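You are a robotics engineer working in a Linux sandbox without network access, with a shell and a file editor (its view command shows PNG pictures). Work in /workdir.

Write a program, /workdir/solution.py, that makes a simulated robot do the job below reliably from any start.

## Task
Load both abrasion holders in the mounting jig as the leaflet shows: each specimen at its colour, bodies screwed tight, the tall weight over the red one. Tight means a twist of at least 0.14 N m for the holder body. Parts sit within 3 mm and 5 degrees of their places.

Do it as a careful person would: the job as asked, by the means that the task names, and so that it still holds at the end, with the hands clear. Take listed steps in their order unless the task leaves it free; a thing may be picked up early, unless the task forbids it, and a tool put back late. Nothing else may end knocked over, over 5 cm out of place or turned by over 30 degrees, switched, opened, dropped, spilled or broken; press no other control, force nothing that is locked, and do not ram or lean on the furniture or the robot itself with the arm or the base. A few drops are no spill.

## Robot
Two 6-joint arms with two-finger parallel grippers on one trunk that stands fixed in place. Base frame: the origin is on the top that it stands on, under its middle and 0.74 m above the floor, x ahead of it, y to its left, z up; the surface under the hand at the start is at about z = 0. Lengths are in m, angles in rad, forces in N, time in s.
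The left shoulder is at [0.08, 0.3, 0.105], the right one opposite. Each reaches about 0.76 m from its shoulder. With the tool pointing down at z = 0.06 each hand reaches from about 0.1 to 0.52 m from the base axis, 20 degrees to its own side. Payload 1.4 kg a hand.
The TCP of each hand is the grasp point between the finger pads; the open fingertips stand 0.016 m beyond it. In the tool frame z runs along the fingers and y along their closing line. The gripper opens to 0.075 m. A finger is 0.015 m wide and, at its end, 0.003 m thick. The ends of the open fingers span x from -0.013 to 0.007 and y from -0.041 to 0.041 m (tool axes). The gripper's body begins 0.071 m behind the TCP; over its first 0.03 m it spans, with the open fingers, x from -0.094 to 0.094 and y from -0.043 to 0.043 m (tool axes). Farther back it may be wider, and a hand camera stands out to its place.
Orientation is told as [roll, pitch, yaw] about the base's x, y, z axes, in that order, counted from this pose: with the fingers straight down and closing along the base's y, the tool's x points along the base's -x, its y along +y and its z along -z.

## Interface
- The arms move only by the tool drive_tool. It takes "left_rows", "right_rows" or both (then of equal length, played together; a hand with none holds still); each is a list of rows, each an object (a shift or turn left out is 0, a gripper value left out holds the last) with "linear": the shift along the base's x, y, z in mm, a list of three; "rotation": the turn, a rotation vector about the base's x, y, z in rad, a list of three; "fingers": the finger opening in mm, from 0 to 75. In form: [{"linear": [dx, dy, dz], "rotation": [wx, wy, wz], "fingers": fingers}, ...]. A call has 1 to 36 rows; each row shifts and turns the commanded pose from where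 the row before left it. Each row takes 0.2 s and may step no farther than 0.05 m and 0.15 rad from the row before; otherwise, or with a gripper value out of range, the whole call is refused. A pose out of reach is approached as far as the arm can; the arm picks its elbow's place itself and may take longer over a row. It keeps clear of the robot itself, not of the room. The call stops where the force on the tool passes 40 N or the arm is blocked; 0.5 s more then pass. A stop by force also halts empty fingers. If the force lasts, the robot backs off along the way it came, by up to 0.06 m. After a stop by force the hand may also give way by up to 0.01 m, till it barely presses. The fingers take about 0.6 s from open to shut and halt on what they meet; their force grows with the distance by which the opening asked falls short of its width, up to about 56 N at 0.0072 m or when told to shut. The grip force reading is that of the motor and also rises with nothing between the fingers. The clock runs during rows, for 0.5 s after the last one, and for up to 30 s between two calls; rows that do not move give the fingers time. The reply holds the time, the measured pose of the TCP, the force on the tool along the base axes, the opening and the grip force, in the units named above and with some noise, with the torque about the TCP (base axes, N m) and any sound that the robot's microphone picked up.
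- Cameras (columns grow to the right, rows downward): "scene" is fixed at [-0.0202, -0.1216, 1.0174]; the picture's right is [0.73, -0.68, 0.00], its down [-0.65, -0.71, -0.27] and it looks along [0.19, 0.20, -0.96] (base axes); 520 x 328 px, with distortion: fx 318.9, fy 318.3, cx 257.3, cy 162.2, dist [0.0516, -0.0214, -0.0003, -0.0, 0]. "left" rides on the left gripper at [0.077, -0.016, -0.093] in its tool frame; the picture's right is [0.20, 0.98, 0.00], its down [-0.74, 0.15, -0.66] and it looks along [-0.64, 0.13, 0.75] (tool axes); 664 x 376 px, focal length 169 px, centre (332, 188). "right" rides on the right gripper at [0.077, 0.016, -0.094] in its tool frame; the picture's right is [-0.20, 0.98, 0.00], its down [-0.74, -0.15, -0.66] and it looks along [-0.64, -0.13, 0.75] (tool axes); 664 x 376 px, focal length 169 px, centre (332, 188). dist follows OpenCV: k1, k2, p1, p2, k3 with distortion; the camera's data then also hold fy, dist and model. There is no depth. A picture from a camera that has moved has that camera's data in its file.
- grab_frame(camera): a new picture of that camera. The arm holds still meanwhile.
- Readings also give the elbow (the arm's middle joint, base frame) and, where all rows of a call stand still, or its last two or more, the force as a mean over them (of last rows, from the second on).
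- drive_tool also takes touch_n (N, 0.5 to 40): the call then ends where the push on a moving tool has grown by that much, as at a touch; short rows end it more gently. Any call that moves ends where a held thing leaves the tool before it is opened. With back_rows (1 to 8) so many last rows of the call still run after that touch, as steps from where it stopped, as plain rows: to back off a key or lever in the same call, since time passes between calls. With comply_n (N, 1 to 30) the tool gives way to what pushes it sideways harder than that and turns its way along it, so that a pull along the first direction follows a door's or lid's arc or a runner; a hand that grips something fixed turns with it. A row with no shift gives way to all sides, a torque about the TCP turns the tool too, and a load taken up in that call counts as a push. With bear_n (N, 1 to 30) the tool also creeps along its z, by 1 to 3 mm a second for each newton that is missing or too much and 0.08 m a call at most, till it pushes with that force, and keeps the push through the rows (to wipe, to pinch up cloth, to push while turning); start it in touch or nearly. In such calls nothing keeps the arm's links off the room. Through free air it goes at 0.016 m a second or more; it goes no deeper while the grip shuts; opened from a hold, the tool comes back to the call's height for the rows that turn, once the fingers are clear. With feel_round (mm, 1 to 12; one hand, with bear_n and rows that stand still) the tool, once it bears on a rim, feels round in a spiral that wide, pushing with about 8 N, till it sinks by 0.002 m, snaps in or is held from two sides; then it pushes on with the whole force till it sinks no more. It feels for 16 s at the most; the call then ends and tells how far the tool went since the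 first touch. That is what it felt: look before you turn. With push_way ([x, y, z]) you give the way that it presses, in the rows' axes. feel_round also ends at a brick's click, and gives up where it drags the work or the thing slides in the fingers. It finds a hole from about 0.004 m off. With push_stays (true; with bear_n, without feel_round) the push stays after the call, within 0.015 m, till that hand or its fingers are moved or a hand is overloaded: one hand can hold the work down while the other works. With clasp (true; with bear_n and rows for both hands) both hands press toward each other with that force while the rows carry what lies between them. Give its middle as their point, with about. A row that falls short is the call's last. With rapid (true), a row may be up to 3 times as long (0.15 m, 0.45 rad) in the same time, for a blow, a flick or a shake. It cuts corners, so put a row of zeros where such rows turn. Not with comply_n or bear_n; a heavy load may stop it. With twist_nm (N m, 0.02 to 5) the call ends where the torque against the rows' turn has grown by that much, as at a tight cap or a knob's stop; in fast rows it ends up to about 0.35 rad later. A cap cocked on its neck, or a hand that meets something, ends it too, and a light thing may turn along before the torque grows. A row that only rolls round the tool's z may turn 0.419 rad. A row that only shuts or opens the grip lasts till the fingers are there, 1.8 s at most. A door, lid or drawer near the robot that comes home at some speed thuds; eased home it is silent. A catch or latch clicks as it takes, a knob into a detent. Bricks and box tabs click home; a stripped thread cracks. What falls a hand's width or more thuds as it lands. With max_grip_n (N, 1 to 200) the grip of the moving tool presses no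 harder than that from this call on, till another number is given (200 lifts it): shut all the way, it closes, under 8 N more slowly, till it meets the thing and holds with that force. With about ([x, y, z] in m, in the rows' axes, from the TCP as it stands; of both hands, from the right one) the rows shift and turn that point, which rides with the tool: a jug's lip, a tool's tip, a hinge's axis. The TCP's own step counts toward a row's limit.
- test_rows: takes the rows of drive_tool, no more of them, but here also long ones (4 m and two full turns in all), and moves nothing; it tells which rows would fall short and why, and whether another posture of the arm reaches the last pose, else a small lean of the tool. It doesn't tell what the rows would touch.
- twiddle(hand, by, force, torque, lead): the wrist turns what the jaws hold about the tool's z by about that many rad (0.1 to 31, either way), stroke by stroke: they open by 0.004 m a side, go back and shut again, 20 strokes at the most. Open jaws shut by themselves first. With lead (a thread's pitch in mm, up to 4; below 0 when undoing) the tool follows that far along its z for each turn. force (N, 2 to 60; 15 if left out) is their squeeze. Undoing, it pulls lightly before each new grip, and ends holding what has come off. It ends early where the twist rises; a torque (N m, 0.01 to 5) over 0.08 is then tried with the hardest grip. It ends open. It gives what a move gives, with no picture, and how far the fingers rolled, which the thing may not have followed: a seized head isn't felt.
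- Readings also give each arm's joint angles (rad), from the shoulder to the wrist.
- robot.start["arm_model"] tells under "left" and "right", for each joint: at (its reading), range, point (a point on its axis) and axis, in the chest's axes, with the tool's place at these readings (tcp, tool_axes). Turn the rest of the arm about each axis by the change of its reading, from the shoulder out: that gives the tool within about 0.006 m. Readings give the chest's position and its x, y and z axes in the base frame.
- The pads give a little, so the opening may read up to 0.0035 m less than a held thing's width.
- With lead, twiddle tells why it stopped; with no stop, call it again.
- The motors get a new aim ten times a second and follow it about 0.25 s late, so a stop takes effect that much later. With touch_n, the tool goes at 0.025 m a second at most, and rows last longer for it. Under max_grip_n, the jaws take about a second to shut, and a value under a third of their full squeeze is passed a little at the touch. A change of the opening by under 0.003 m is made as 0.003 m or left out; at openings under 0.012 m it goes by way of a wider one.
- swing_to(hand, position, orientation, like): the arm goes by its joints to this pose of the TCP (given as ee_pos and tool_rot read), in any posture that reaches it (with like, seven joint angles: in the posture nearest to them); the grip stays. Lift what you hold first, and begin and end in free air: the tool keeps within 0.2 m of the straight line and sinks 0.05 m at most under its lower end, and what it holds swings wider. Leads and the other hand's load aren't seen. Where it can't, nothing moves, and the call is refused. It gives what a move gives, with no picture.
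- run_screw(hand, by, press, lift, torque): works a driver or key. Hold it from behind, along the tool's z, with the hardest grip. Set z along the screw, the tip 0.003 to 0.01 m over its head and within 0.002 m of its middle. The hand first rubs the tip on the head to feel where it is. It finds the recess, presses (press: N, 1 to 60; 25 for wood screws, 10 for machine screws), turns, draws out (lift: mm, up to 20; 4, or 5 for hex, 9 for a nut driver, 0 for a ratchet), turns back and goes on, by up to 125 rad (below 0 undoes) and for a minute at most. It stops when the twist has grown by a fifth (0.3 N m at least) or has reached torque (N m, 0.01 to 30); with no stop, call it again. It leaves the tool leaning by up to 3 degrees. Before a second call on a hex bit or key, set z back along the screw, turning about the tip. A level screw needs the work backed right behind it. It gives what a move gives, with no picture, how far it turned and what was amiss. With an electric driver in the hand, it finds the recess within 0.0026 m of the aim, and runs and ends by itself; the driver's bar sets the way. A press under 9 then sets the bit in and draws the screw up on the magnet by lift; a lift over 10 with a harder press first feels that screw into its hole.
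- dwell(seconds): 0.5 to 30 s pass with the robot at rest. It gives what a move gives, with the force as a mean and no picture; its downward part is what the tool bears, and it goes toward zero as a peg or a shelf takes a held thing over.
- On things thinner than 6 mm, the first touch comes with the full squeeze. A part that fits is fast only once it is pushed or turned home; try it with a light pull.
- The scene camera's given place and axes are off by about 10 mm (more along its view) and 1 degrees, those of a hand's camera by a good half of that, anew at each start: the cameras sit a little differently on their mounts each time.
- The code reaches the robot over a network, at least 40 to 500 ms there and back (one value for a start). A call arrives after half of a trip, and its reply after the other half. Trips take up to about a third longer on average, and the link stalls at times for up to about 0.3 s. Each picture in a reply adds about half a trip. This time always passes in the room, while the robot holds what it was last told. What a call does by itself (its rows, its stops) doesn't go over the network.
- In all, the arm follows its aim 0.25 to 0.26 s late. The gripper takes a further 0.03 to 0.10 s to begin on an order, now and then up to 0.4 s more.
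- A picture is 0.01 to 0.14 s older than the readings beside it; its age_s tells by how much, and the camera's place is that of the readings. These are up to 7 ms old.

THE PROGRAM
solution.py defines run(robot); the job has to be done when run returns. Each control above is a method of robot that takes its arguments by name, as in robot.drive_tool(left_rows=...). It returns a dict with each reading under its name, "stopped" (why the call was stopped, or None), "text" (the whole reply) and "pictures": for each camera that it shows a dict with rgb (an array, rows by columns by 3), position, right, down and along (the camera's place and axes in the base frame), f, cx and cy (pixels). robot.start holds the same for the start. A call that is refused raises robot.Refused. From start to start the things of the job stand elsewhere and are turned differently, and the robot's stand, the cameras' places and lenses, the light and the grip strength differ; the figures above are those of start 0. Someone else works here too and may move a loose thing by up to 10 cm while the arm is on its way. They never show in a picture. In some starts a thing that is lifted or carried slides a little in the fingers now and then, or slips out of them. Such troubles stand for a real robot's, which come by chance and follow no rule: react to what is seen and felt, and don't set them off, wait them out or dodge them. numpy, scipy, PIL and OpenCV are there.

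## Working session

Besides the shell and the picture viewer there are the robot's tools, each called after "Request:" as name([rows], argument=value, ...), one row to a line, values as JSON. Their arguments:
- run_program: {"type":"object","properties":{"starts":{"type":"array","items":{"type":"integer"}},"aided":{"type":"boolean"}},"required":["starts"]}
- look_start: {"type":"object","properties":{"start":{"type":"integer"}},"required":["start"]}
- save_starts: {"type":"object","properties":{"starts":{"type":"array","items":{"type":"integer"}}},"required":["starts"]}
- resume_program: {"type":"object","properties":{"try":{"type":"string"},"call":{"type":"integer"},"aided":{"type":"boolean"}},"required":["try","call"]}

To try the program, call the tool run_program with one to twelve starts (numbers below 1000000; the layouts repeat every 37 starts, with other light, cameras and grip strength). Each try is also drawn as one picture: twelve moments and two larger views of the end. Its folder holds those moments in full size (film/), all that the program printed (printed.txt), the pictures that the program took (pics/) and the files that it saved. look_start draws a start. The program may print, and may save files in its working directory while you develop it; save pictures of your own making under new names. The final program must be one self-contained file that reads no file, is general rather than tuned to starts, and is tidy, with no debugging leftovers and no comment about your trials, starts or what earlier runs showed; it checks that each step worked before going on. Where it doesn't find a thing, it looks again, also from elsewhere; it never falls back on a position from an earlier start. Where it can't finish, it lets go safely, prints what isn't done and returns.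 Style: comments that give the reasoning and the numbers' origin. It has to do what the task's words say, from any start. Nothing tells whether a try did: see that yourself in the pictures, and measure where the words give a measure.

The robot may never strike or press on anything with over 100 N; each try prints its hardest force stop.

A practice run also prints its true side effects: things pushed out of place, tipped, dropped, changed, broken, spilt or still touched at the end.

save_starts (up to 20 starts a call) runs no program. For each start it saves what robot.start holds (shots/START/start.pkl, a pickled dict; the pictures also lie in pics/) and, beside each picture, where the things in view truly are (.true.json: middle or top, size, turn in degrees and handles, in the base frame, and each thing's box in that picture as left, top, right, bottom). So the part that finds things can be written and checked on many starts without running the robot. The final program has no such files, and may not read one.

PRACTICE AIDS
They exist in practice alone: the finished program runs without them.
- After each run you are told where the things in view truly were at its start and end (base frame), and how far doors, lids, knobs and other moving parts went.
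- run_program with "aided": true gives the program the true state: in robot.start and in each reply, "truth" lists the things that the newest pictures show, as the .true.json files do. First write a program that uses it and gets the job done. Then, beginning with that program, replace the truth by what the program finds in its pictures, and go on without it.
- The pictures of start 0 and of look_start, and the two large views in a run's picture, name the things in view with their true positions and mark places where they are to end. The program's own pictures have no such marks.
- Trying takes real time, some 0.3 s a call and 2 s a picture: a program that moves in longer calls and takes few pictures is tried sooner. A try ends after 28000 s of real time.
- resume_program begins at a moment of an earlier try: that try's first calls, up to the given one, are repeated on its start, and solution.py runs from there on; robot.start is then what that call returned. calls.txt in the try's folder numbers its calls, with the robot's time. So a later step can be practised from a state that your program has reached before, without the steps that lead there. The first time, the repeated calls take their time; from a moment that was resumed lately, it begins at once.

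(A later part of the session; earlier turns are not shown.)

```bash
cd /workdir && cat src/b_shapes.py src/f_plan.py
```

```text
from a_base import *  # dev


# ---------------------------------------------------------------------------- shapes

def ring_of(radius, z, n, centre=(0, 0), phase=0.0):
    a = phase + np.arange(n) * 2 * np.pi / n
    return np.c_[centre[0] + radius * np.cos(a), centre[1] + radius * np.sin(a), np.full(n, float(z))]


def hexagon(flats, z, centre=(0, 0)):
    """Corners of a hexagon that wide across its flats, one of them along y."""
    return ring_of(flats / np.sqrt(3), z, 6, centre, np.pi / 6)


def rectangle(length, width, z, centre=(0, 0)):
    corners = np.array([[-1, -1], [1, -1], [1, 1], [-1, 1]]) * [length / 2, width / 2] + centre
    return np.c_[corners, np.full(4, float(z))]


def faces(*corners):
    """The planes (normal, offset) that bound the convex hull of corners given in mm."""
    return np.unique(ConvexHull(np.vstack(corners) * MM).equations.round(6), axis=0)


class Shape:
    """The edges that a thing shows and the convex pieces, some with a hole, that it fills (mm)."""

    def __init__(self):
        self.points, self.ways = np.zeros((0, 3)), np.zeros((0, 3))
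        self.walls, self.pieces, self.corners = [], [], np.zeros((0, 3))

    def edge(self, points, ways):
        self.points = np.vstack([self.points, points * MM])
        self.ways = np.vstack([self.ways, np.broadcast_to(unit(ways), points.shape)])

    def line(self, a, b, n):
        a, b = np.array(a, float), np.array(b, float)
        self.edge(a + np.outer((np.arange(n) + 1) / (n + 1), b - a), b - a)

    def outline(self, corners, counts):
        for i, corner in enumerate(corners):
            self.line(corners[i - 1], corner, counts[i % len(counts)])

    def circle(self, radius, z, n, centre=(0, 0)):
        self.edge(ring_of(radius, z, n, centre), ring_of(1, 0, n, phase=np.pi / 2))

    def piece(self, *corners, hole=None):
        self.pieces.append((faces(*corners), hole))
        self.corners = np.vstack([self.corners, np.vstack(corners) * MM])

    def lathe(self, outside, bore=(), centre=(0, 0), n=36):
        """A turned part from its outer and inner profile, each a list of (radius, height)."""
        for radius, z in (*outside, *bore):
            self.circle(radius, z, n if radius > 13 else n // 2, centre)
        hole = None
        if bore:
            radius, bottom = max(bore)[0], min(z for _, z in bore)
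            hole = faces(ring_of(radius, bottom - 0.5, 20, centre), ring_of(radius, 200, 20, centre))
        for (r0, z0), (r1, z1) in zip(outside, outside[1:]):
            if z1 > z0:
                self.piece(ring_of(r0, z0, 20, centre), ring_of(r1, z1, 20, centre), hole=hole)
            if z1 > z0 + 5:
                self.walls.append(np.array([*centre, r0, z0, r1, z1]) * MM)
        return self

    def edges_from(self, eye):
        """Points on the edges and their directions, with the round walls' outlines seen from eye."""
        points, ways = [self.points], [self.ways]
        for x, y, r0, z0, r1, z1 in self.walls:
            dx, dy = eye[0] - x, eye[1] - y
            cosine = (r0 + (r1 - r0) * (eye[2] - z0) / (z1 - z0)) / np.hypot(dx, dy)
            if abs(cosine) < 0.9:
                along = np.linspace(0.15, 0.85, 3 + int((z1 - z0 + 0.0013) / 0.004))
                for a in np.arctan2(dy, dx) + np.arccos(cosine) * np.array([-1, 1]):
                    low, high = (np.array([x + r * np.cos(a), y + r * np.sin(a), z]) for r, z in ((r0, z0), (r1, z1)))
                    points.append(low + np.outer(along, high - low))
                    ways.append(np.tile(unit(high - low), (len(along), 1)))
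        return np.vstack(points), np.vstack(ways)

    def distance(self, points):
        """How far the points are from the shape, at least."""
        return np.min([(points @ planes[:, :3].T + planes[:, 3]).max(-1) for planes, _ in self.pieces], 0)

    def hides(self, points, eye, grow):
        """Which points the shape, grown by so much, hides from the eye."""
        low, high = self.corners.min(0), self.corners.max(0)
        rays, middle = unit(eye - points), (low + high) / 2 - points
        passing = middle - rays * (middle * rays).sum(1, keepdims=True).clip(0)
        near = np.linalg.norm(passing, axis=1) < np.linalg.norm(high - low) / 2 + 0.002
        if not near.any():
            return near
        points = points[near]

        def span(planes, grow):
            depth = points @ planes[:, :3].T + planes[:, 3] - grow
            rate = (eye - points) @ planes[:, :3].T
            at = -depth / np.where(np.abs(rate) < 1e-9, 1e-9, rate)
            return np.where(rate <= -1e-9, at, 0).max(1).clip(0), np.where(rate > -1e-9, at, 1).min(1).clip(max=1)

        hidden = np.zeros(len(points), bool)
        for planes, hole in self.pieces:
            enter, leave = span(planes, grow)
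            hit = enter < leave
            if hole is not None and hit.any():
                free_from, free_to = span(hole, -grow)
                hit &= (enter < free_from) | (leave > free_to)
            hidden |= hit
        near[near] = hidden
        return near


# All sizes are in mm, measured in close pictures of the hand cameras.  A thing's origin is the
# middle of its underside; x runs along the jig and the board, y away from the robot.
D = dict(
    jig_l=230, jig_w=115.8, jig_h=11, pocket_x=55, pocket_y=8, pocket_in=53.6, pocket_out=66, pocket_h=5.8,
    label_x=-20, label_y=-44, label_l=25.8, label_w=13.8, label_h=1.1, screw_x=103.2, screw_y=46.1, screw_r=4.3, screw_h=3.3,
    board_l=180, board_w=120, board_h=8.5, sleeve_r=10.8, sleeve_h=33.4, sleeve_x=62, sleeve_y=30, sleeve_in=6.3,
    ring_af=50.1, ring_hex=5.9, ring_ro=22.4, ring_ri=19.6, ring_oz=15.2, ring_iz=14.7, ring_rl=19.6, ring_lip=14.3, ring_lip_h=1.6,
    disc_r=18.7, insert_r=18.5, insert_t=3.5, stem_r=7.35, stem_top=6.5, stem_z=15.3, insert_h=20,
    body_r=27.6, skirt_h=18.3, neck_r=11.95, neck_z=26.3, body_h=48, bore_r=5.3, bore_z=46.8,
    spindle_r=4.9, collar_r=8.5, collar_z0=39.8, collar_z1=54, tip_z=91.2, tip_r=3.3, spindle_h=95,
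    weight_r=26.8, low_h=19.6, tall_h=30.7, weight_hole=6.2, weight_dz=1.4,
    f_x=6.5, f_tip=16, f_t0=2.6, f_z1=-10.9, f_t1=7.4, f_z2=-50, f_t2=23.7, f_x0=-5.9, f_x2=-49.8,
    leaf_l=420, leaf_w=193, leaf_h=265,
)


def make_shapes(D):
    g = type("G", (), D)
    S = {}
    jig = S["jig"] = Shape()
    jig.piece(rectangle(g.jig_l, g.jig_w, 0), rectangle(g.jig_l, g.jig_w, g.jig_h))
    for z in (0, g.jig_h):
        jig.outline(rectangle(g.jig_l, g.jig_w, z), (14, 28))
    top = g.jig_h + g.pocket_h
    for x in (-g.pocket_x, g.pocket_x):
        at = (x, g.pocket_y)
        jig.piece(hexagon(g.pocket_out, g.jig_h, at), hexagon(g.pocket_out, top, at),
                  hole=faces(hexagon(g.pocket_in, 0, at), hexagon(g.pocket_in, 99, at)))
        for flats in (g.pocket_in, g.pocket_out):
            for z in (g.jig_h, top):
                jig.outline(hexagon(flats, z, at), (4,))
        jig.outline(rectangle(g.label_l, g.label_w, g.jig_h + g.label_h, (x + g.label_x, g.label_y)), (3, 6))
        for y in (-g.screw_y, g.screw_y):
            jig.circle(g.screw_r, g.jig_h + g.screw_h, 6, (np.sign(x) * g.screw_x, y))
    board = S["board"] = Shape()
    board.piece(rectangle(g.board_l, g.board_w, 0), rectangle(g.board_l, g.board_w, g.board_h))
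    for z in (0, g.board_h):
        board.outline(rectangle(g.board_l, g.board_w, z), (16, 24))
    for y in (-g.sleeve_y, g.sleeve_y):
        board.lathe([(g.sleeve_r, g.board_h), (g.sleeve_r, g.sleeve_h)], [(g.sleeve_in, g.sleeve_h)], centre=(g.sleeve_x, y), n=16)
    ring = S["ring"] = Shape().lathe([(g.ring_ro, g.ring_hex), (g.ring_ro, g.ring_oz)], [(g.ring_ri, g.ring_iz), (g.ring_rl, g.ring_lip_h), (g.ring_lip, g.ring_lip_h)])
    ring.piece(hexagon(g.ring_af, 0), hexagon(g.ring_af, g.ring_hex), hole=ring.pieces[0][1])
    for z in (0, g.ring_hex):
        ring.outline(hexagon(g.ring_af, z), (6,))
    S["specimen"] = Shape().lathe([(g.disc_r, 0), (g.disc_r, 2)])
    S["foam"] = Shape().lathe([(g.disc_r, 0), (g.disc_r, 3)])
    S["insert"] = Shape().lathe([(g.insert_r, 0), (g.insert_r, g.insert_t), (g.stem_r, g.insert_t), (g.stem_r, g.stem_z), (g.stem_top, g.insert_h)])
    S["body"] = Shape().lathe([(g.body_r, 0), (g.body_r, g.skirt_h), (g.neck_r, g.neck_z), (g.neck_r, g.body_h)], [(g.bore_r, g.bore_z)])
    S["spindle"] = Shape().lathe([(g.spindle_r, 0), (g.spindle_r, g.collar_z0), (g.collar_r, g.collar_z0), (g.collar_r, g.collar_z1), (g.spindle_r, g.collar_z1), (g.spindle_r, g.tip_z), (g.tip_r, g.spindle_h)])
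    for k, h in (("low weight", g.low_h), ("tall weight", g.tall_h)):
        S[k] = Shape().lathe([(g.weight_r, 0), (g.weight_r, h)], [(g.weight_hole, h - g.weight_dz)])
    for side in (1, -1):
        finger = S["finger", side] = Shape()
        slope = (g.f_x2 - g.f_x0) / (-43 - g.f_tip)
        levels = [np.array([(g.f_x, 0, z), (g.f_x, side * t, z), (x, side * t, z), (x, 0, z)])
                  for z, t, x in ((g.f_tip, g.f_t0, g.f_x0), (g.f_z1, g.f_t1, g.f_x0 + slope * (g.f_z1 - g.f_tip)),
                                  (g.f_z2, g.f_t2, g.f_x0 + slope * (g.f_z2 - g.f_tip)), (-71, 27, -45))]
        for low, high in zip(levels, levels[1:]):
            finger.piece(low, high)
        finger.line(levels[0][1], levels[1][1], 12)
        finger.line(levels[1][1], levels[2][1], 16)
        finger.line(levels[0][3], levels[1][3], 12)
        finger.line(levels[1][3], levels[2][3], 12)
        finger.line(levels[0][0], levels[0][3], 5)
        finger.line(levels[0][0], levels[0][1], 2)
    S["leaflet"] = Shape()
    S["leaflet"].piece(rectangle(g.leaf_l, g.leaf_w, 0), rectangle(g.leaf_l, 6, g.leaf_h))
    S["palm"] = Shape()
    S["palm"].piece(rectangle(80, 125, -62, (-25, 0)), rectangle(100, 125, -140, (-25, 0)))
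    return S


SHAPES = make_shapes(D)
from e_arm import *  # dev


# ---------------------------------------------------------------------------- planning

# How each kind is held: its width there, the fingers' opening on the way in and out, the height
# of the fingertips over its underside (all mm), the squeeze (N), its mass (kg), and how far it
# is lifted straight up (mm).
Hold = namedtuple("Hold", "width wide narrow tips force mass lift")
HOLDS = {
    "ring": Hold(44.8, 62, 56, 9, 200, 0.05, 30),            # by its collar: the pocket takes the hexagon
    "specimen": Hold(37.4, 50, 46, -3, 2, 0, 25),           # by its rim, which stands free
    "foam": Hold(37.4, 50, 46, -2.5, 2, 0, 25),
    "insert": Hold(14.7, 32, 24, 8, 200, 0.05, 30),          # by its stem
    "body": Hold(23.9, 42, 36, 31, 200, 0.1, 35),            # by its neck
    "skirt": Hold(55.2, 70, 70, 4, 40, 0, 25),               # the body again, for turning it
    "spindle": Hold(17, 32, 28, 39, 200, 0.05, 35),          # by its collar
    "low weight": Hold(53.6, 72, 68, 5, 200, 0.33, 35),
    "tall weight": Hold(53.6, 72, 68, 9, 200, 0.52, 40),
}
TILTS = np.array([0, 0.12, 0.24, 0.36, 0.48, 0.6, 0.72])


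def grip_for(kind, tilt, yaw=0.0):
    """The pose in the tool of a level part that is taken with the fingers leaning by tilt."""
    R = (turn([0, -tilt, 0]) @ FINGERS_DOWN).T @ about_z(yaw)
    # The part's axis runs through the middle of the fingers' ends, which are 12 mm wide and
    # 16 mm beyond the TCP; tilted, it keeps toward their lower corner, where they reach deepest.
    return np.array([0.002 * np.sin(tilt), 0, 0.016]) - R @ UP * (HOLDS[kind].tips + 3 * np.sin(tilt)) * MM, R


def tool_pose(grip, p, R):
    """Where the tool has to be for the part that it holds to have the pose (p, R)."""
    tool = R @ np.swapaxes(grip[1], -1, -2)
    return p - apply(tool, grip[0]), tool


class Planner:
    """Chooses postures and paths that keep clear of the things, the mast and the other arm."""

    def __init__(self, scene, arms):
        self.scene, self.arms = scene, arms

    def clearance(self, arm, q, opening, handled=(), load=None):
        """The least distance of arm and load from all else; the fingers may meet what is handled."""
        middles, radii = arm.balls(q, opening, load)
        gaps = middles[..., 2] - radii
        mast = np.hypot(middles[..., 0], middles[..., 1]) - radii
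        gaps = np.minimum(gaps, np.minimum(mast - 0.04, np.maximum(mast - 0.06, gaps - 0.06)))
        for other in self.arms:
            # The arms' feet are 0.1 m high; of the arm's own foot only the hand has to keep clear.
            foot = np.linalg.norm(middles[..., :2] - other.chain.foot[:2], axis=-1) - 0.055
            foot = np.maximum(foot, middles[..., 2] - 0.15) - radii
            gaps = np.minimum(gaps, np.where((other is arm) & (radii > 0.045), 1, foot))
            if other is not arm:
                theirs, sizes = other.balls(other.posture.q, 0.075)
                for middle, size in zip(theirs[sizes > 0.023], sizes[sizes > 0.023]):
                    gaps = np.minimum(gaps, np.linalg.norm(middles - middle, axis=-1) - radii - size - 0.03)
        for thing in self.scene.things():
            if thing.parent not in self.arms:
                frame = thing.frame()
                local = (middles - frame.p) @ frame.R
                beyond = np.maximum(thing.shape.corners.min(0) - local, local - thing.shape.corners.max(0))
                near = (beyond.max(-1) - radii < 0.04) & ((thing not in handled) | (radii > 0.007))
                # The leaflet is found by its colour alone, to about 8 mm.
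                doubt = 0.008 if thing is self.scene.leaflet else 0
                gap = thing.shape.distance(local[near]) - np.broadcast_to(radii, near.shape)[near] - doubt
                gaps[near] = np.minimum(gaps[near], gap)
        return gaps.min(-1)

    def stances(self, arm, kind, grip, p, R, rise, opening, handled):
        """For each grip the cost of the best way to stand over a place, and the part's axes then.

        The tool has to get straight down by rise to the pose (p, R) of the part, which may be
        turned by any angle that its symmetry allows.
        """
        count = 6 if kind == "ring" else 24
        turned = R @ about_z(np.arange(count) * 2 * np.pi / count)
        at, tool = tool_pose((grip[0][:, None], grip[1][:, None]), p, turned)
        heights = np.array([0, 0.3, 0.65, 1])[:, None, None, None] * rise * UP
        q, room = arm.reach(at + heights, tool)
        room = room.min(0)
        able = room > 0.05
        cost = np.full(able.shape, np.inf)
        if able.any():
            q = q[:, able]
            gap = self.clearance(arm, q, opening, handled).min(0)
            lean = np.arccos(np.clip(-tool[..., 2, 2], -1, 1))[able]
            # Wanted: 15 mm of room, joints off their limits, an arm that isn't stretched (the
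            # elbow's angle is 0 then), upright fingers and a wrist that is little rolled.
            cost[able] = np.where(gap > 0.002, 3 * (1 - gap / 0.015).clip(0) ** 2 + 2 * (1 - room[able] / 0.2).clip(0) ** 2
                                  + 2 * (0.8 - q[0, :, 2]).clip(0) + 2 * lean ** 2 + 0.2 * q[0, :, 5] ** 2, np.inf)
        return cost.min(1), turned[cost.argmin(1)]

    def hub(self, arm, bearing, radius=0.2, z=0.23, tilt=0.3):
        """A posture with the hand drawn in, well above all parts; bearing counts outward."""
        heading = about_z(bearing * np.sign(arm.chain.foot[1]))
        return arm.chain.inverse(arm.chain.foot + heading @ [radius, 0, z], heading @ turn([0, -tilt, 0]) @ FINGERS_DOWN)[0]

    def route(self, arm, goal, opening, load=None):
        """A path in joint space: straight if that is clear, else raised or drawn in on the way."""
        def ways_out(q):
            hub = np.r_[q[0], self.hub(arm, 0)[1:5], q[5]]
            raised = [q - np.eye(6)[1] * angle for angle in (0, 0.1, 0.22, 0.4)]
            return np.array(raised + [r + share * (hub - r) for r in raised[::2] for share in (0.3, 0.6)] + [hub])

        def gaps(a, b):
            steps = int(np.abs(b - a)[..., :5].max() / 0.04) + 3
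            return self.clearance(arm, np.linspace(a, b, min(steps, 30)), opening, load=load)

        start = arm.posture.q
        first, last = ways_out(start), ways_out(goal)
        leave, arrive = gaps(start, first), gaps(goal, last)
        # The ends may be as close as they are; between them the lag of the joints asks for 20 mm.
        short = [(np.minimum(g[0], 0.02) - g.min(0)).clip(0) for g in (leave, arrive)]
        between = gaps(*np.broadcast_arrays(first[:, None], last[None])).min(0)
        length = (np.abs(first - start).max(1)[:, None] + np.abs(first[:, None] - last).max(2) + np.abs(last - goal).max(1))
        cost = 300 * (short[0][:, None] + short[1] + (0.02 - between).clip(0)) + length
        i, j = np.unravel_index(cost.argmin(), cost.shape)
        if between[i, j] < min(0.004, leave[0, 0], arrive[0, 0]) - 1e-4:
            raise Trouble(f"the {arm.name} arm has no free way there")
        return [q for q, needed in ((first[i], i), (last[j], j), (goal, True)) if needed]
```

```bash
cd /workdir && cat src/c_vision.py
```

```text
from b_shapes import *  # dev


# ---------------------------------------------------------------------------- things and pictures

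class Thing:
    """A shape at a pose in its parent's frame: on the table, on another thing or in a hand."""

    def __init__(self, kind, belief):
        self.kind, self.shape, self.belief = kind, SHAPES[kind], belief
        self.entries = belief.add([0] * 6)
        self.swell = belief.add([0])
        self.parent = None      # not found yet

    def put(self, parent, p, R, sigma):
        self.parent, self.p, self.R = parent, np.array(p, float), R
        self.belief.reset(self.entries, sigma)
        # Blur and glare move edges by about 0.3 mm, so the thing looks too large or too small,
        # and that must not be taken for its distance.
        self.belief.reset(self.swell, [0.0008 / np.ptp(self.shape.corners[:, 0])])

    def hand_over(self, parent, sigma):
        """Leave the thing where it is, but let it belong to another frame from now on."""
        own, new = self.frame(), parent.frame()
        self.put(parent, (own.p - new.p) @ new.R, new.R.T @ own.R, sigma)

    def frame(self, posture=None):
        return attach(self.parent.frame(posture), self.p, self.R, self.entries, self.belief)


class HandPart:
    """A finger (side 1 or -1) or the gripper's body (side 0)."""

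    def __init__(self, arm, side):
        self.parent, self.side = arm, side
        self.kind = ("finger", side) if side else "palm"
        self.shape, self.swell = SHAPES[self.kind], []

    def frame(self, posture):
        tool = self.parent.frame(posture)
        return tool._replace(p=tool.p + tool.R[:, 1] * self.side * posture.opening / 2)


def sample(image, pixels, how=cv2.INTER_LINEAR, border=cv2.BORDER_CONSTANT):
    pixels = pixels.astype(np.float32).clip(-999, 9999)
    return cv2.remap(image, pixels[..., 0], pixels[..., 1], how, borderMode=border)


Fit = namedtuple("Fit", "quality points shift gain step spread")
NO_FIT = Fit(0.0, 0, 0.0, None, None, None)


class View:
    """A hand camera's picture, and the fitting of known shapes to its edges."""

    def __init__(self, picture, posture):
        self.posture, self.arm, self.belief = posture, posture.arm, posture.arm.belief
        self.focal = picture["f"]
        self.centre = np.array([picture["cx"], picture["cy"]]) - 0.5    # pixel middles are whole numbers
        self.image = cv2.GaussianBlur(picture["rgb"].astype(np.float32), (0, 0), 0.6)
        self.size = np.array(self.image.shape[1::-1])
        self.hand = [HandPart(self.arm, side) for side in (1, -1, 0)]
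        self.layers = {}

    def camera(self):
        return self.arm.camera(self.posture)

    def project(self, local):
        return local[..., :2] / np.maximum(local[..., 2:], 0.005) * self.focal + self.centre

    def pixels(self, points):
        camera = self.camera()
        return self.project((points - camera.p) @ camera.R)

    def on_level(self, pixel, z):
        """Where a pixel's ray meets the height z, and the area (m2) that the pixel covers there."""
        camera = self.camera()
        ray = camera.R @ np.append((pixel - self.centre) / self.focal, 1)
        depth = (camera.p[2] - z) / max(-ray[2], 1e-3)
        return camera.p + depth * ray, (depth / self.focal) ** 2 / max(-ray[2], 1e-3)

    def pin(self, thing, point, pixel):
        """Tell the belief that this point of the thing shows at that pixel."""
        camera, frame = self.camera(), thing.frame(self.posture)
        at = frame.p + frame.R @ point
        local = (at - camera.p) @ camera.R
        pull = np.c_[np.eye(2), -local[:2] / local[2]] @ camera.R.T * self.focal / local[2]
        self.belief.measure(np.c_[pull, np.cross(at, pull)] @ (frame.J - camera.J), pixel - self.project(local), 1.5)

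    def tints(self):
        """Logarithms of red over green, blue over green and brightness, less those of the table.

        Taking the green table as the reference removes the camera's colour cast and exposure.
        """
        if "tints" not in self.layers:
            r, g, b = np.log(self.image + 12).transpose(2, 0, 1)
            tints = np.dstack([r - g, b - g, (r + g + b) / 3])
            near = tints[:self.size[1] // 2:3, ::3].reshape(-1, 3)      # the half that looks down
            green = (near[:, :2] < -0.06).all(1)
            table = np.median(near[green], 0) if green.sum() > 300 else np.array([-0.2, -0.2, 5.0])
            self.layers["tints"] = (tints - table).astype(np.float32)
        return self.layers["tints"]

    def mask(self, colour):
        """Which pixels have that colour; the limits lie about halfway between the colours."""
        if colour not in self.layers:
            red, blue, light = self.tints().transpose(2, 0, 1)
            if colour == "table":
                mask = (red + blue < 0.2) & (np.abs(red - blue) < 0.13) & (light > -1.1)
            elif colour == "odd":
                # Chrome mirrors the table's colour, but it isn't as even as the table.
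                rough = cv2.morphologyEx(light, cv2.MORPH_GRADIENT, np.ones((3, 3))) > 0.2
                mask = rough | (self.mask("table") == 0)
            elif colour == "red":
                mask = (red > 0.5) & (red - blue > 0.25) & (blue > -0.02)
            elif colour == "blue":
                mask = (blue > 0.3) & (blue - red > 0.23)
            elif colour == "yellow":
                mask = (red > 0.18) & (red - blue > 0.25) & (blue < 0.05)
            else:
                mask = light < -0.55
            self.layers[colour] = mask.astype(np.float32)
        return self.layers[colour]

    def free(self):
        """Which pixels the hand leaves free."""
        if "free" not in self.layers:
            camera = self.camera()
            pixels = np.stack(np.meshgrid(*(np.arange(2, n, 4) for n in self.size)), -1)
            rays = np.dstack([(pixels - self.centre) / self.focal, np.ones(pixels.shape[:2])])
            free = self.visible(camera.p + 0.5 * rays.reshape(-1, 3) @ camera.R.T, ()).reshape(pixels.shape[:2])
            self.layers["free"] = cv2.resize(free.astype(np.float32), tuple(self.size), interpolation=cv2.INTER_NEAREST)
        return self.layers["free"]

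    def spots(self, colour):
        """Middle pixel, place and area of each patch of a colour, taken as lying 15 mm high."""
        mask = self.mask(colour)
        _, _, stats, middles = cv2.connectedComponentsWithStats(mask.astype(np.uint8))
        found = []
        for count, pixel in zip(stats[1:, cv2.CC_STAT_AREA], middles[1:]):
            place, area = self.on_level(pixel, 0.015)
            if count >= 6 and np.linalg.norm(place - self.camera().p) < 0.6:
                found.append((pixel, place, area * count))
        return found

    def ways(self, blur):
        """Thin edges as (cos, sin) of twice their normal's angle: clutter cancels when blurred."""
        if 0 not in self.layers:
            gx, gy = (cv2.Scharr(self.image, -1, dx, 1 - dx) / 32 for dx in (1, 0))
            xx, yy, xy = (cv2.GaussianBlur((a * b).mean(2), (0, 0), 0.5) for a, b in ((gx, gx), (gy, gy), (gx, gy)))
            power = xx + yy + 1e-3
            crest = power / cv2.dilate(power, np.ones((3, 3)))
            # Chrome against the table and black on black give weak edges, so all edges that
            # stand out from the grain count alike.
            grain = max(4 * np.median(power), 4.0)
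            self.layers[0] = np.dstack([xx - yy, 2 * xy]) * (crest / (power + grain))[..., None]
        if blur not in self.layers:
            self.layers[blur] = cv2.GaussianBlur(self.layers[0], (0, 0), blur)
        return self.layers[blur]

    def visible(self, points, others, own=None, camera=None):
        """Which points (table frame) lie in the picture, hidden by neither the hand nor the things."""
        camera = camera or self.camera()
        local = (points - camera.p) @ camera.R
        pixels = self.project(local)
        seen = (local[:, 2] > 0.02) & (pixels > 3).all(1) & (pixels < self.size - 4).all(1)
        for other in (*self.hand, *others):
            if other is not own and seen.any():
                frame = other.frame(self.posture)
                seen[seen] = ~other.shape.hides((points[seen] - frame.p) @ frame.R, (camera.p - frame.p) @ frame.R,
                                                0.001 if other in self.hand else 0.0005)
        return seen

    def edges(self, thing, frame, camera, others):
        """The thing's visible edge points and their directions, in the camera's axes."""
        eye = (camera.p - frame.p) @ frame.R
        points, ways = thing.shape.edges_from(eye)
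        keep = ~thing.shape.hides(points, eye, -0.0002)
        points, ways = points[keep] @ frame.R.T + frame.p, ways[keep] @ frame.R.T
        keep = self.visible(points, others, thing, camera)
        nearer = self.belief.x[thing.swell].sum() * self.middle(thing, frame, camera)
        return (points[keep] - camera.p) @ camera.R - nearer, ways[keep] @ camera.R

    def middle(self, thing, frame, camera):
        return (frame.p + frame.R @ thing.shape.corners.mean(0) - camera.p) @ camera.R

    def normals(self, points, ways):
        return unit(np.cross(points, ways)[..., :2])

    def agreement(self, points, normals, blur):
        """How well the picture's edges follow the model's, point by point (1 at the most)."""
        doubled = np.stack([normals[..., 0] ** 2 - normals[..., 1] ** 2, 2 * normals[..., 0] * normals[..., 1]], -1)
        return (sample(self.ways(blur), self.project(points)) * doubled).sum(-1)

    def offsets(self, pixels, normals, reach):
        """The distance (px) along each normal to the best edge within reach, and its weight."""
        steps = np.arange(-reach - 1, reach + 1.1, 0.25)
        line = pixels[:, None] + steps[:, None] * normals[:, None]
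        beside = normals[:, None, ::-1] * [0.8, -0.8]
        profile = sum(sample(self.image, line + k * beside, cv2.INTER_CUBIC, cv2.BORDER_REPLICATE) for k in (-1, 0, 1)) / 3
        slope, steps = np.linalg.norm(profile[:, 6:] - profile[:, :-6], axis=2), steps[4:-4]
        before, at, after = slope[:, :-2], slope[:, 1:-1], slope[:, 2:]
        worth = np.sqrt(at) * ((at >= before) & (at > after)) * np.exp(-0.5 * (steps / reach) ** 2)
        best = np.arange(len(pixels)), worth.argmax(1)
        bend = np.minimum(before[best] - 2 * at[best] + after[best], -1e-6)
        weight = (worth[best] > 0) * at[best] ** 2 / (at[best] ** 2 + 20 ** 2)
        return steps[best[1]] + (0.125 * (before[best] - after[best]) / bend).clip(-0.25, 0.25), weight

    def fit(self, thing, others=()):
        """Search the poses that the belief allows for the one at which the thing's edges match.

        The pose relative to the camera is written as six standard deviations (step), so that the
        same search serves a thing on the table, a thing in the fingers and an uncalibrated camera.
        """
        camera, frame = self.camera(), thing.frame(self.posture)
        points, ways = self.edges(thing, frame, camera, others)
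        if len(points) < 15:
            return NO_FIT
        pivot = points.mean(0)
        pivot_at = camera.p + camera.R @ pivot
        J = np.linalg.solve(twists(pivot_at, camera.R), frame.J - camera.J)
        J[:3, thing.swell] -= self.middle(thing, frame, camera)[:, None]
        # The added floor stands for the errors of the shapes, which no number of pictures removes.
        root = np.linalg.cholesky(J @ self.belief.P @ J.T + np.diag([1e-4] * 3 + [7e-4] * 3) ** 2)

        def moved(points, ways, step):
            motion = step @ root.T
            Rt = np.swapaxes(turn(motion[..., 3:]), -1, -2)
            return (points - pivot) @ Rt + pivot + motion[..., None, :3], ways @ Rt

        def slopes(points, normals):
            pull = np.c_[normals, -(normals * points[:, :2]).sum(1) / points[:, 2]] * self.focal / points[:, 2:]
            return np.c_[pull, np.cross(points - pivot, pull)] @ root

        def refine(points, ways, step):
            for reach in (2.5, 2, 1.5, 1.25, 1.25):
                at, along = moved(points, ways, step)
                normals = self.normals(at, along)
                miss, weight = self.offsets(self.project(at), normals, reach)
                # Neighbouring points err alike: all of them count as 60 points of 0.35 px at most.
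                weight *= min(1, 60 / len(at)) / 0.35 ** 2
                A, change = slopes(at, normals), np.zeros(6)
                for _ in range(3):
                    robust = weight / (1 + ((miss - A @ change) / (0.35 * reach)) ** 2)
                    information = np.eye(6) + A.T @ (A * robust[:, None])
                    change = np.linalg.solve(information, A.T @ (robust * miss) - step)
                step = step + change
            at, along = moved(points, ways, step)
            quality = self.agreement(at[None], self.normals(at, along), 0.4).mean()
            return quality - 0.002 * step @ step, quality, step, information

        # Coarse to fine: keep the best poses and scatter new ones round them, ever closer.
        A = slopes(points, self.normals(points, ways))
        sizes, directions = np.linalg.eigh(A.T @ A / len(A))
        sizes = np.sqrt(sizes.clip(1e-9))       # px per standard deviation
        few = np.linspace(0, len(points) - 1, min(len(points), 140)).astype(int)
        random, beam = np.random.default_rng(0), np.zeros((1, 6))
        scatter = 1.4 * np.ones(6)
        count = int(np.clip(60 * np.prod(1 + sizes / 1.5), 200, 4000))
        for blur in (8, 5, 3, 2, 1.3, 0.8):
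            if blur <= max(0.5 * sizes.max(), 0.8):
                steps = beam[np.arange(count) % len(beam)]
                steps[len(beam):] += (random.standard_normal((count - len(beam), 6)) * scatter) @ directions.T
                at, along = moved(points[few], ways[few], steps)
                score = self.agreement(at, self.normals(at, along), blur).mean(1) * max(blur, 1) - 0.002 * (steps ** 2).sum(1)
                beam = steps[np.argsort(-score)[:count // 25]]
                scatter = np.minimum(0.7 * blur / sizes, 0.5)
        starts = [beam[0]]
        for step in beam:
            if len(starts) < 3 and all(np.sqrt(np.mean((A @ (step - s)) ** 2)) > 1.2 for s in starts):
                starts.append(step)
        step = max((refine(points, ways, s) for s in starts), key=lambda result: result[0])[2]

        if np.abs(A @ step).max() > 3:      # far from the guess, other edges are in sight
            motion = root @ step
            back = turn(-motion[3:])
            shifted = camera._replace(p=pivot_at - camera.R @ back @ (pivot + motion[:3]), R=camera.R @ back)
            points, ways = self.edges(thing, frame, shifted, others)
            if len(points) < 15:
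                return NO_FIT
            points, ways = (points - pivot - motion[:3]) @ back.T + pivot, ways @ back.T
        _, quality, step, information = refine(points, ways, step)
        gain = np.linalg.solve(root, J @ self.belief.P).T
        return Fit(quality, len(points), np.linalg.norm(step), gain, step, np.linalg.inv(information))

    def accept(self, fit):
        self.belief.x += fit.gain @ fit.step
        self.belief.P -= fit.gain @ (np.eye(6) - fit.spread) @ fit.gain.T
```

```bash
cd /workdir && cat src/d_scene.py dev/harness.py dev/replay.py dev/zm.py dev/build.py tmp/m1.py tmp/r.py
```

```text
from c_vision import *  # dev


# ---------------------------------------------------------------------------- the scene

VERBOSE = False  # dev
LOOSE = ("ring", "ring", "insert", "insert", "body", "body", "low weight", "tall weight")
# Where the two coloured patches lie on the jig (labels) and the board (specimens), and their area.
PATCHES = {"jig": (np.array([[-75, -44, 12], [35, -44, 12]]) * MM, 355e-6),
           "board": (np.array([[-60, -30, 22], [0, -30, 22]]) * MM, 1130e-6)}
# The share of a shape's edges that usually matches in a right fit; wrong fits reach half of it.
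USUAL = {"jig": 0.6, "board": 0.52, "specimen": 0.6, "foam": 0.6, "ring": 0.4, "insert": 0.48,
         "body": 0.5, "spindle": 0.27, "low weight": 0.62, "tall weight": 0.62}


def lying(spread, yaw=0.0):
    """The uncertainty of a thing that lies flat on its parent."""
    return [spread, spread, 0, 0, 0, yaw]


class Scene:
    """All things of the job, and the ways to find them in pictures."""

    def __init__(self, belief, arms):
        self.belief, self.arms = belief, arms
        self.jig, self.board, self.leaflet = (Thing(kind, belief) for kind in ("jig", "board", "leaflet"))
        self.specimens, self.foams, self.spindles = (
            [Thing(kind, belief) for _ in range(2)] for kind in ("specimen", "foam", "spindle"))
        self.loose = [Thing(kind, belief) for kind in LOOSE]
        self.probe = Thing("ring", belief)
        self.colours = {}       # for the jig and the board: which colour lies first along x

    def things(self):
        every = (self.jig, self.board, self.leaflet, *self.specimens, *self.foams, *self.spindles, *self.loose)
        return [thing for thing in every if thing.parent]

    def locate(self, view, thing):
        """Fit a thing to a picture, and believe the fit if it is good and not far-fetched."""
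        fit = view.fit(thing, self.things())
        enough = 90 if thing in (self.jig, self.board) else 15 if thing.kind in ("specimen", "foam") else 25
        good = fit.quality > 0.62 * USUAL[thing.kind] and fit.points >= enough and fit.shift < 6
        if good:
            view.accept(fit)
        if fit.points and VERBOSE: print("      fit", thing.kind, "%.2f %d %.1f" % fit[:3], good)  # dev
        return good

    def recall(self, view):
        """Place an earlier picture's camera anew, by the jig and the board where it shows them."""
        self.belief.reset(view.arm.drift, view.arm.DRIFT)
        return [self.locate(view, thing) for thing in (self.jig, self.board) if thing.parent]

    def find_plate(self, plate, views):
        """Find the jig or the board by its blue and red patch; return the picture that shows it."""
        marks, area = PATCHES[plate.kind]
        pairs = []
        for view in views:
            blues, reds = ([s for s in view.spots(c) if 0.15 < s[2] / area < 2.5] for c in ("blue", "red"))
            pairs += [(view, blue, red) for blue in blues for red in reds
                      if 0.65 < np.linalg.norm(blue[1] - red[1]) / np.linalg.norm(marks[1] - marks[0]) < 1.4]
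        pairs.sort(key=lambda pair: np.linalg.norm(pair[1][1] + pair[2][1] - 2 * pair[0].camera().p))
        known, before = plate.parent, self.belief.copy()
        for view, blue, red in pairs[:12]:
            for colours, spots in ((("blue", "red"), (blue, red)), (("red", "blue"), (red, blue))):
                self.belief.reset(view.arm.drift, view.arm.DRIFT)
                if not known:
                    way = spots[1][1] - spots[0][1]
                    R = about_z(np.arctan2(way[1], way[0]))
                    plate.put(self.belief, (spots[0][1] - R @ marks[0]) * [1, 1, 0], R, lying(0.1, 0.3))
                for mark, spot in zip(marks, spots):
                    view.pin(plate, mark, spot[0])
                self.belief.loosen(plate.entries, lying(0 if known else 0.002, 0 if known else 0.02))
                if self.locate(view, plate):
                    self.colours[plate] = colours
                    return view
                self.belief.restore(before)
        plate.parent = known
        return None

    def stock_board(self):
        """The discs lie on 20 mm high pedestals in a 60 mm grid; the spindles stand in sleeves."""
        for i in range(2):
            self.specimens[i].put(self.board, [0.06 * i - 0.06, -0.03, 0.02], np.eye(3), lying(0.001))
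            self.foams[i].put(self.board, [0.06 * i - 0.06, 0.03, 0.02], np.eye(3), lying(0.001))
            self.spindles[i].put(self.board, [0.062, 0.06 * i - 0.03, 0.01], np.eye(3), [4e-4, 4e-4, 0, 0.01, 0.01, 0])

    def find_leaflet(self, views):
        """Find the leaflet's stand behind the jig: its face hides the table, and green lies round it."""
        along = np.linspace(-0.2, 0.2, 9)
        face = [(x, -0.0965 + z * 0.364, z) for x in along for z in (0.008, 0.03)]
        face += [(x, -0.0965 + z * 0.364, z) for x in (-0.2, 0.2) for z in (0.06, 0.1, 0.15)]
        around = [(x, y, 0) for x in along for y in (-0.105, -0.125)]
        around += [(x, y, 0) for x in (-0.22, -0.24, 0.22, 0.24) for y in (-0.095, -0.085)]
        points = np.array(face + around)
        sign = np.r_[-np.ones(len(face)), np.ones(len(around))]
        jig = self.jig.frame()
        best = np.array([0, 0.3, 0])
        for span, count in (((0.3, 0.16, 0.36), (25, 17, 9)), ((0.025, 0.02, 0.09), (9, 9, 9))):
            poses = best + np.stack(np.meshgrid(*(np.linspace(-s, s, n) for s, n in zip(span, count))), -1).reshape(-1, 3)
            at = (points @ np.swapaxes(about_z(poses[:, 2]), 1, 2) + poses[:, None] * [1, 1, 0]) @ jig.R.T + jig.p
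            total, seen = 0, 0
            for view in views:
                pixels = view.pixels(at)
                total = total + sample((2 * view.mask("table") - 1) * view.free(), pixels)
                seen = seen + sample(view.free(), pixels)
            score = (total / (seen + 1) * sign).mean(1)
            best = poses[score.argmax()]
        self.leaflet.put(self.belief, jig.p + jig.R @ (best * [1, 1, 0]), jig.R @ about_z(best[2]), [0] * 6)
        return score.max()

    def odd_places(self, views):
        """Places of about a part's size that differ from the table in all pictures that show them."""
        cell = 0.004
        grid = np.stack(np.meshgrid(np.arange(-0.08, 0.76, cell), np.arange(-0.76, 0.76, cell), 0.008, indexing="ij"), -1)[:, :, 0]
        total, weight, plain = (np.zeros(grid.shape[:2], np.float32) for _ in range(3))
        for view in views:
            camera = view.camera()
            distance = np.linalg.norm(grid - camera.p, axis=2)
            seen = distance < 0.62
            seen[seen] = view.visible(grid[seen], self.things())
            sharpness = seen * camera.p[2] / distance ** 3
            total += sharpness * sample(view.mask("odd"), view.pixels(grid))
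            weight += sharpness
        # The mast's foot, the arms' base plates and the leaflet's rim are no parts.
        weight *= (np.hypot(grid[..., 0], grid[..., 1]) > 0.075) & (grid[..., 0] > 0)
        for arm in self.arms:
            weight *= (np.abs(grid - arm.footing().p)[..., :2] > [0.045, 0.11]).any(2)
        room = np.ones(grid.shape[:2])
        for thing in (self.leaflet, self.jig, self.board):
            if thing.parent:
                frame = thing.frame()
                room = np.minimum(room, thing.shape.distance((grid * [1, 1, 0.5] - frame.p) @ frame.R) - 0.006 * (thing is self.leaflet))
        weight *= room > 0.006
        known = (weight > 0).astype(np.float32)
        odd = total / (weight + 1e-6) * known

        def share(inner, outer):
            radius = np.hypot(*np.mgrid[-16:17, -16:17]) * cell
            kernel = ((radius >= inner) & (radius < outer)).astype(np.float32)
            count = cv2.filter2D(known, -1, kernel, borderType=cv2.BORDER_CONSTANT)
            return cv2.filter2D(odd, -1, kernel, borderType=cv2.BORDER_CONSTANT) / (count + 0.15 * kernel.sum())

        inside, outside = share(0, 0.024), share(0.034, 0.06)
        score = cv2.GaussianBlur(inside - 0.6 * outside, (0, 0), 1)
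        peaks = (score == cv2.dilate(score, np.ones((9, 9)))) & (score > 0.2) & (outside < 0.5) & (room > 0.012)
        return (grid[peaks] * [1, 1, 0])[np.argsort(-score[peaks])][:24]

    def rate(self, kind, place, views):
        """How well a part of that kind near that place explains the pictures (1 is usual), and its frame."""
        probe, before = self.probe, self.belief.copy()
        probe.kind, probe.shape = kind, SHAPES[kind]
        probe.put(self.belief, place, np.eye(3), lying(0.009, 0.4 if kind == "ring" else 0))
        qualities = []
        for view in views:
            if view.posture is not view.arm.posture:
                self.belief.reset(view.arm.drift, view.arm.DRIFT)
            fit = view.fit(probe, self.things())
            qualities.append(fit.quality / USUAL[kind] * min(1, fit.points / 45))
            if qualities[-1] > 0.5:
                view.accept(fit)
        frame = probe.frame()
        self.belief.restore(before)
        return np.mean(qualities), frame

    def find_parts(self, views):
        """Look for the loose parts that are still missing; each place goes to the kind that fits best."""
        finds = []
        for place in self.odd_places(views):
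            showing = [v for v in views if v.visible(ring_of(0.025, 0.02, 8) + place, self.things()).sum() >= 6]
            showing.sort(key=lambda view: np.linalg.norm(view.camera().p - place))
            if showing:
                rated = {kind: self.rate(kind, place, showing[:3]) for kind in dict.fromkeys(LOOSE)}
                kind = max(rated, key=lambda k: rated[k][0])
                finds.append((rated[kind][0], kind, rated[kind][1]))
        for rating, kind, frame in sorted(finds, key=lambda find: -find[0]):
            missing = [part for part in self.loose if part.kind == kind and not part.parent]
            apart = all(np.linalg.norm(part.frame().p - frame.p) > 0.035 for part in self.loose if part.parent)
            if rating > 0.5: print("   find", kind, round(rating, 2), frame.p.round(3), bool(missing and apart))  # dev
            if rating > 0.65 and missing and apart:
                missing[0].put(self.belief, frame.p, frame.R, lying(0.004, 0.25 if kind == "ring" else 0))
_run = run
LOG, OFFSET, LIVE = [], 0, None
import builtins
np.set_printoptions(precision=3, suppress=True, linewidth=200)
def print(*a):
    with open('out.txt', 'a') as f: builtins.print(*[round(float(x), 3) if isinstance(x, float) else x for x in a], file=f)
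def _pk():
    import pickle, sys, types
    m = types.ModuleType(__name__); m.__dict__.update(globals()); sys.modules.setdefault(__name__, m)
    for k, v in globals().items():
        if isinstance(v, type): setattr(sys.modules[__name__], k, v)
    return pickle
def checkpoint(job, label=''):
    pickle = _pk()
    class P(pickle.Pickler):
        def persistent_id(self, o):
            if o is LIVE: return 'robot'
            if isinstance(o, Shape): return ('shape', [k for k, v in SHAPES.items() if v is o][0])
            if isinstance(o, dict) and ('pictures' in o or 'stopped' in o): return ('reply', {k: v for k, v in o.items() if k not in ('pictures', 'truth')}.items().__iter__().__reduce__()[1][0])
            if isinstance(o, View): return 'none'
    n = len(LOG) + OFFSET
    P(open('ck_%d.pkl' % n, 'wb')).dump(job); print('== ck', n, label)
def restore(run, n):
    global OFFSET
    pickle = _pk(); OFFSET = n
    class U(pickle.Unpickler):
        def find_class(self, m, k): return globals()[k] if k in globals() and not m.startswith(('numpy', 'scipy', 'builtins')) else super().find_class(m, k)
        def persistent_load(self, p): return LIVE if p == 'robot' else None if p == 'none' else SHAPES[p[1]] if p[0] == 'shape' else dict(p[1])
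    job = U(open('/workdir/runs/%s/ck_%d.pkl' % (run, n), 'rb')).load()
    for t in job.scene.things() + [job.scene.probe]:
        if not hasattr(t, 'swell'): t.swell = job.belief.add([0.0008 / np.ptp(t.shape.corners[:, 0])])
    return job
def truth(*names):
    for n, k, r in LOG[::-1]:
        if n == 'grab_frame':
            for t in r.get('truth') or []:
                if any(a in t['name'] for a in names): print('      TRUE', t['name'], {k: v for k, v in t.items() if k not in ('name', 'box', 'size', 'handles', 'boxes')})
            return
def run(robot):
    import pickle, time, traceback
    global LIVE
    log = LOG
    def slim(r):
        r = dict(r)
        if r.get('pictures'):
            r['pictures'] = {c: {**P, 'rgb': cv2.imencode('.png', P['rgb'])[1]} for c, P in r['pictures'].items()}
        return r
    class Logged:
        start, Refused = robot.start, robot.Refused
        def __getattr__(self, name):
            def call(**k):
                try:
                    r = getattr(robot, name)(**k)
                except robot.Refused as e:
                    log.append((name, k, str(e))); raise
                log.append((name, k, slim(r))); return r
            return call
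    t0 = time.time(); LIVE = Logged()
    try:
        _run(LIVE)
    except BaseException:
        print(traceback.format_exc()); builtins.print(traceback.format_exc()[-200:])
    pickle.dump((slim(robot.start), log), open('log.pkl', 'wb'))
    builtins.print('calls', len(log), 'pictures', sum(n == 'grab_frame' for n, _, _ in log), 'real %.0fs cpu %.0fs' % (time.time() - t0, time.process_time()))
"""replay(run, hook, source): run a logged try offline. hook(G, view, thing, good, n) is called after each locate."""
import sys,os,pickle,types,numpy as np,cv2
sys.path[:0]=['/workdir/tmp']; from mont import mont
np.set_printoptions(precision=3,suppress=True,linewidth=200)
class End(BaseException): pass
def load(run):
    st,log=pickle.load(open('/workdir/runs/%s/log.pkl'%run,'rb')); return fat(st),log
def fat(r):
    r=dict(r)
    if r.get('pictures'): r['pictures']={c:{**P,'rgb':cv2.imdecode(P['rgb'],1)} for c,P in r['pictures'].items()}
    return r
def module(source):
    m=types.ModuleType('sol'); sys.modules['sol']=m; exec(compile(open(source).read(),source,'exec'),m.__dict__); return m
def replay(run,hook=None,source=None,prep=None,quiet=True):
    st,log=load(run); G=module(source or '/workdir/runs/%s/solution.py'%run); G.N=0
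    class R:
        start=st
        class Refused(Exception): pass
        def __getattr__(s,name):
            def call(**k):
                if G.N>=len(log) or log[G.N][0]!=name: raise End('log ends at %d'%G.N)
                r=log[G.N][2]; G.N+=1
                if isinstance(r,str): raise R.Refused(r)
                G.LAST=r=fat(r); G.LOG.append((name,k,r)); return r
            return call
    if hook:
        old=G.Scene.locate
        def locate(s,view,thing,*a,**k):
            good=old(s,view,thing,*a,**k); G.SCENE=s; hook(G,view,thing,good,G.N); return good
        G.Scene.locate=locate
    G.checkpoint=lambda job,*a: setattr(G,'JOB',job); G.print=(lambda *a:None) if quiet else print
    if prep: prep(G)
    G.LIVE=R()
    try: G._run(G.LIVE)
    except End as e: print(e)
    except Exception as e: print('ended with',repr(e))
    return G
def crop(v,things,others=(),half=40,k=5,gam=0.7,label='',draw=True):
    t=things[0]; c=v.camera(); f=t.frame(v.posture); mid=f.p+f.R@(t.shape.corners.max(0)+t.shape.corners.min(0))/2
    u=v.project((mid-c.p)@c.R).clip(0,v.size-1).astype(int)
    im=np.pad((255*(v.image.clip(0,255)/255)**gam).astype('u1'),((half,half),(half,half),(0,0)))[u[1]:u[1]+2*half,u[0]:u[0]+2*half]
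    im=cv2.resize(im,None,fx=k,fy=k,interpolation=cv2.INTER_CUBIC)
    for t,col in zip(things if draw else [],[(255,0,255),(0,255,255),(255,255,0),(0,255,0)]*4):
        P,_=v.edges(t,t.frame(v.posture),c,others)
        for p in v.project(P)-u+half: cv2.circle(im,tuple(np.round(((p+.5)*k-.5)*16).astype(int)),20,col,-1,cv2.LINE_AA,4)
    im=np.ascontiguousarray(im[::-1,::-1]); cv2.putText(im,label,(3,14),0,0.45,(255,0,0),1,cv2.LINE_AA); return im
# usage: zm.py out cols scale run idx... : crop round the fingertips, upright; idx = n-th grab_frame of the log (negative ok)
import sys,pickle,numpy as np,cv2
sys.path.insert(0,'/workdir/tmp'); from mont import mont
out,cols,k,run=sys.argv[1],int(sys.argv[2]),float(sys.argv[3]),sys.argv[4]
st,log=pickle.load(open('/workdir/runs/%s/log.pkl'%run,'rb'))
pics=[(i+1,c,P) for i,(n,kw,r) in enumerate(log) if n=='grab_frame' for c,P in r['pictures'].items()]
if len(sys.argv)==5: print([(j,p[0]) for j,p in enumerate(pics)]); sys.exit()
ims=[]; half=int(__import__('os').environ.get('H',70))
for a in sys.argv[5:]:
    i,c,P=pics[int(a)]; im=cv2.imdecode(P['rgb'],1)
    cx,cy=332,165
    im=im[max(cy-half,0):cy+half,cx-int(half*1.2):cx+int(half*1.2)][::-1,::-1]
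    im=cv2.resize(np.ascontiguousarray(im),None,fx=k,fy=k,interpolation=cv2.INTER_CUBIC)
    cv2.putText(im,'%s #%d'%(a,i),(5,15),0,0.5,(255,0,0),1); ims.append(im)
mont(ims,cols,out,1.0)
import sys,glob,re
main=sys.argv[1] if len(sys.argv)>1 else None
src=''
for f in sorted(glob.glob('/workdir/src/[a-z]_*.py')):
    t=open(f).read()
    t=re.sub(r'^from [a-z]_\w+ import \*.*\n','',t,flags=re.M)
    if main=='final': t=''.join(l for l in t.splitlines(True) if not l.rstrip().endswith('# dev'))
    src+=t
if main!='final':
    if main: src+='\n\n'+open(main).read()
    src+='\n\n'+open('/workdir/dev/harness.py').read()
open('/workdir/solution.py','w').write(src); compile(src,'solution.py','exec'); print(len(src.splitlines()),'lines')
VERBOSE=True
def run(robot):
    job=restore('012_start0',235); S=job.scene
    for kind in('insert','body','spindle','weight'):
        parts={'specimen':S.specimens,'foam':S.foams,'spindle':S.spindles,'weight':S.loose[-2:]}.get(kind) or sorted([p for p in S.loose if p.kind==kind],key=lambda p:-p.frame().p[1])
        for s in(0,1):
            checkpoint(job,(kind,s)); job.load(parts[s],s); truth(kind)
    checkpoint(job,'end')
import sys; sys.path.insert(0,'/workdir/dev'); from replay import *
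ims=[]
def hook(G,v,t,good,n):
    if t.kind=='insert':
        f=t.frame(); tr=[(x['name'][7:],x['centre'],x['tilt']) for x in G.LAST['truth'] if ('insert' in x['name'] or 'ring' in x['name']) and np.linalg.norm(np.subtract(x['centre'],f.p))<0.05]
        ring=G.JOB.stacks[0][0]
        print(n,((f.p+f.R[:,2]*0.01)*1000).round(1),(ring.frame().p*1000).round(1),G.JOB.belief.x[t.swell],tr)
        if n>11: ims.append(crop(v,[t,ring],G.SCENE.things(),40,4,label=str(n)))
replay('019_start0',hook); mont(ims,4,'tmp/a.png',1.0)
```

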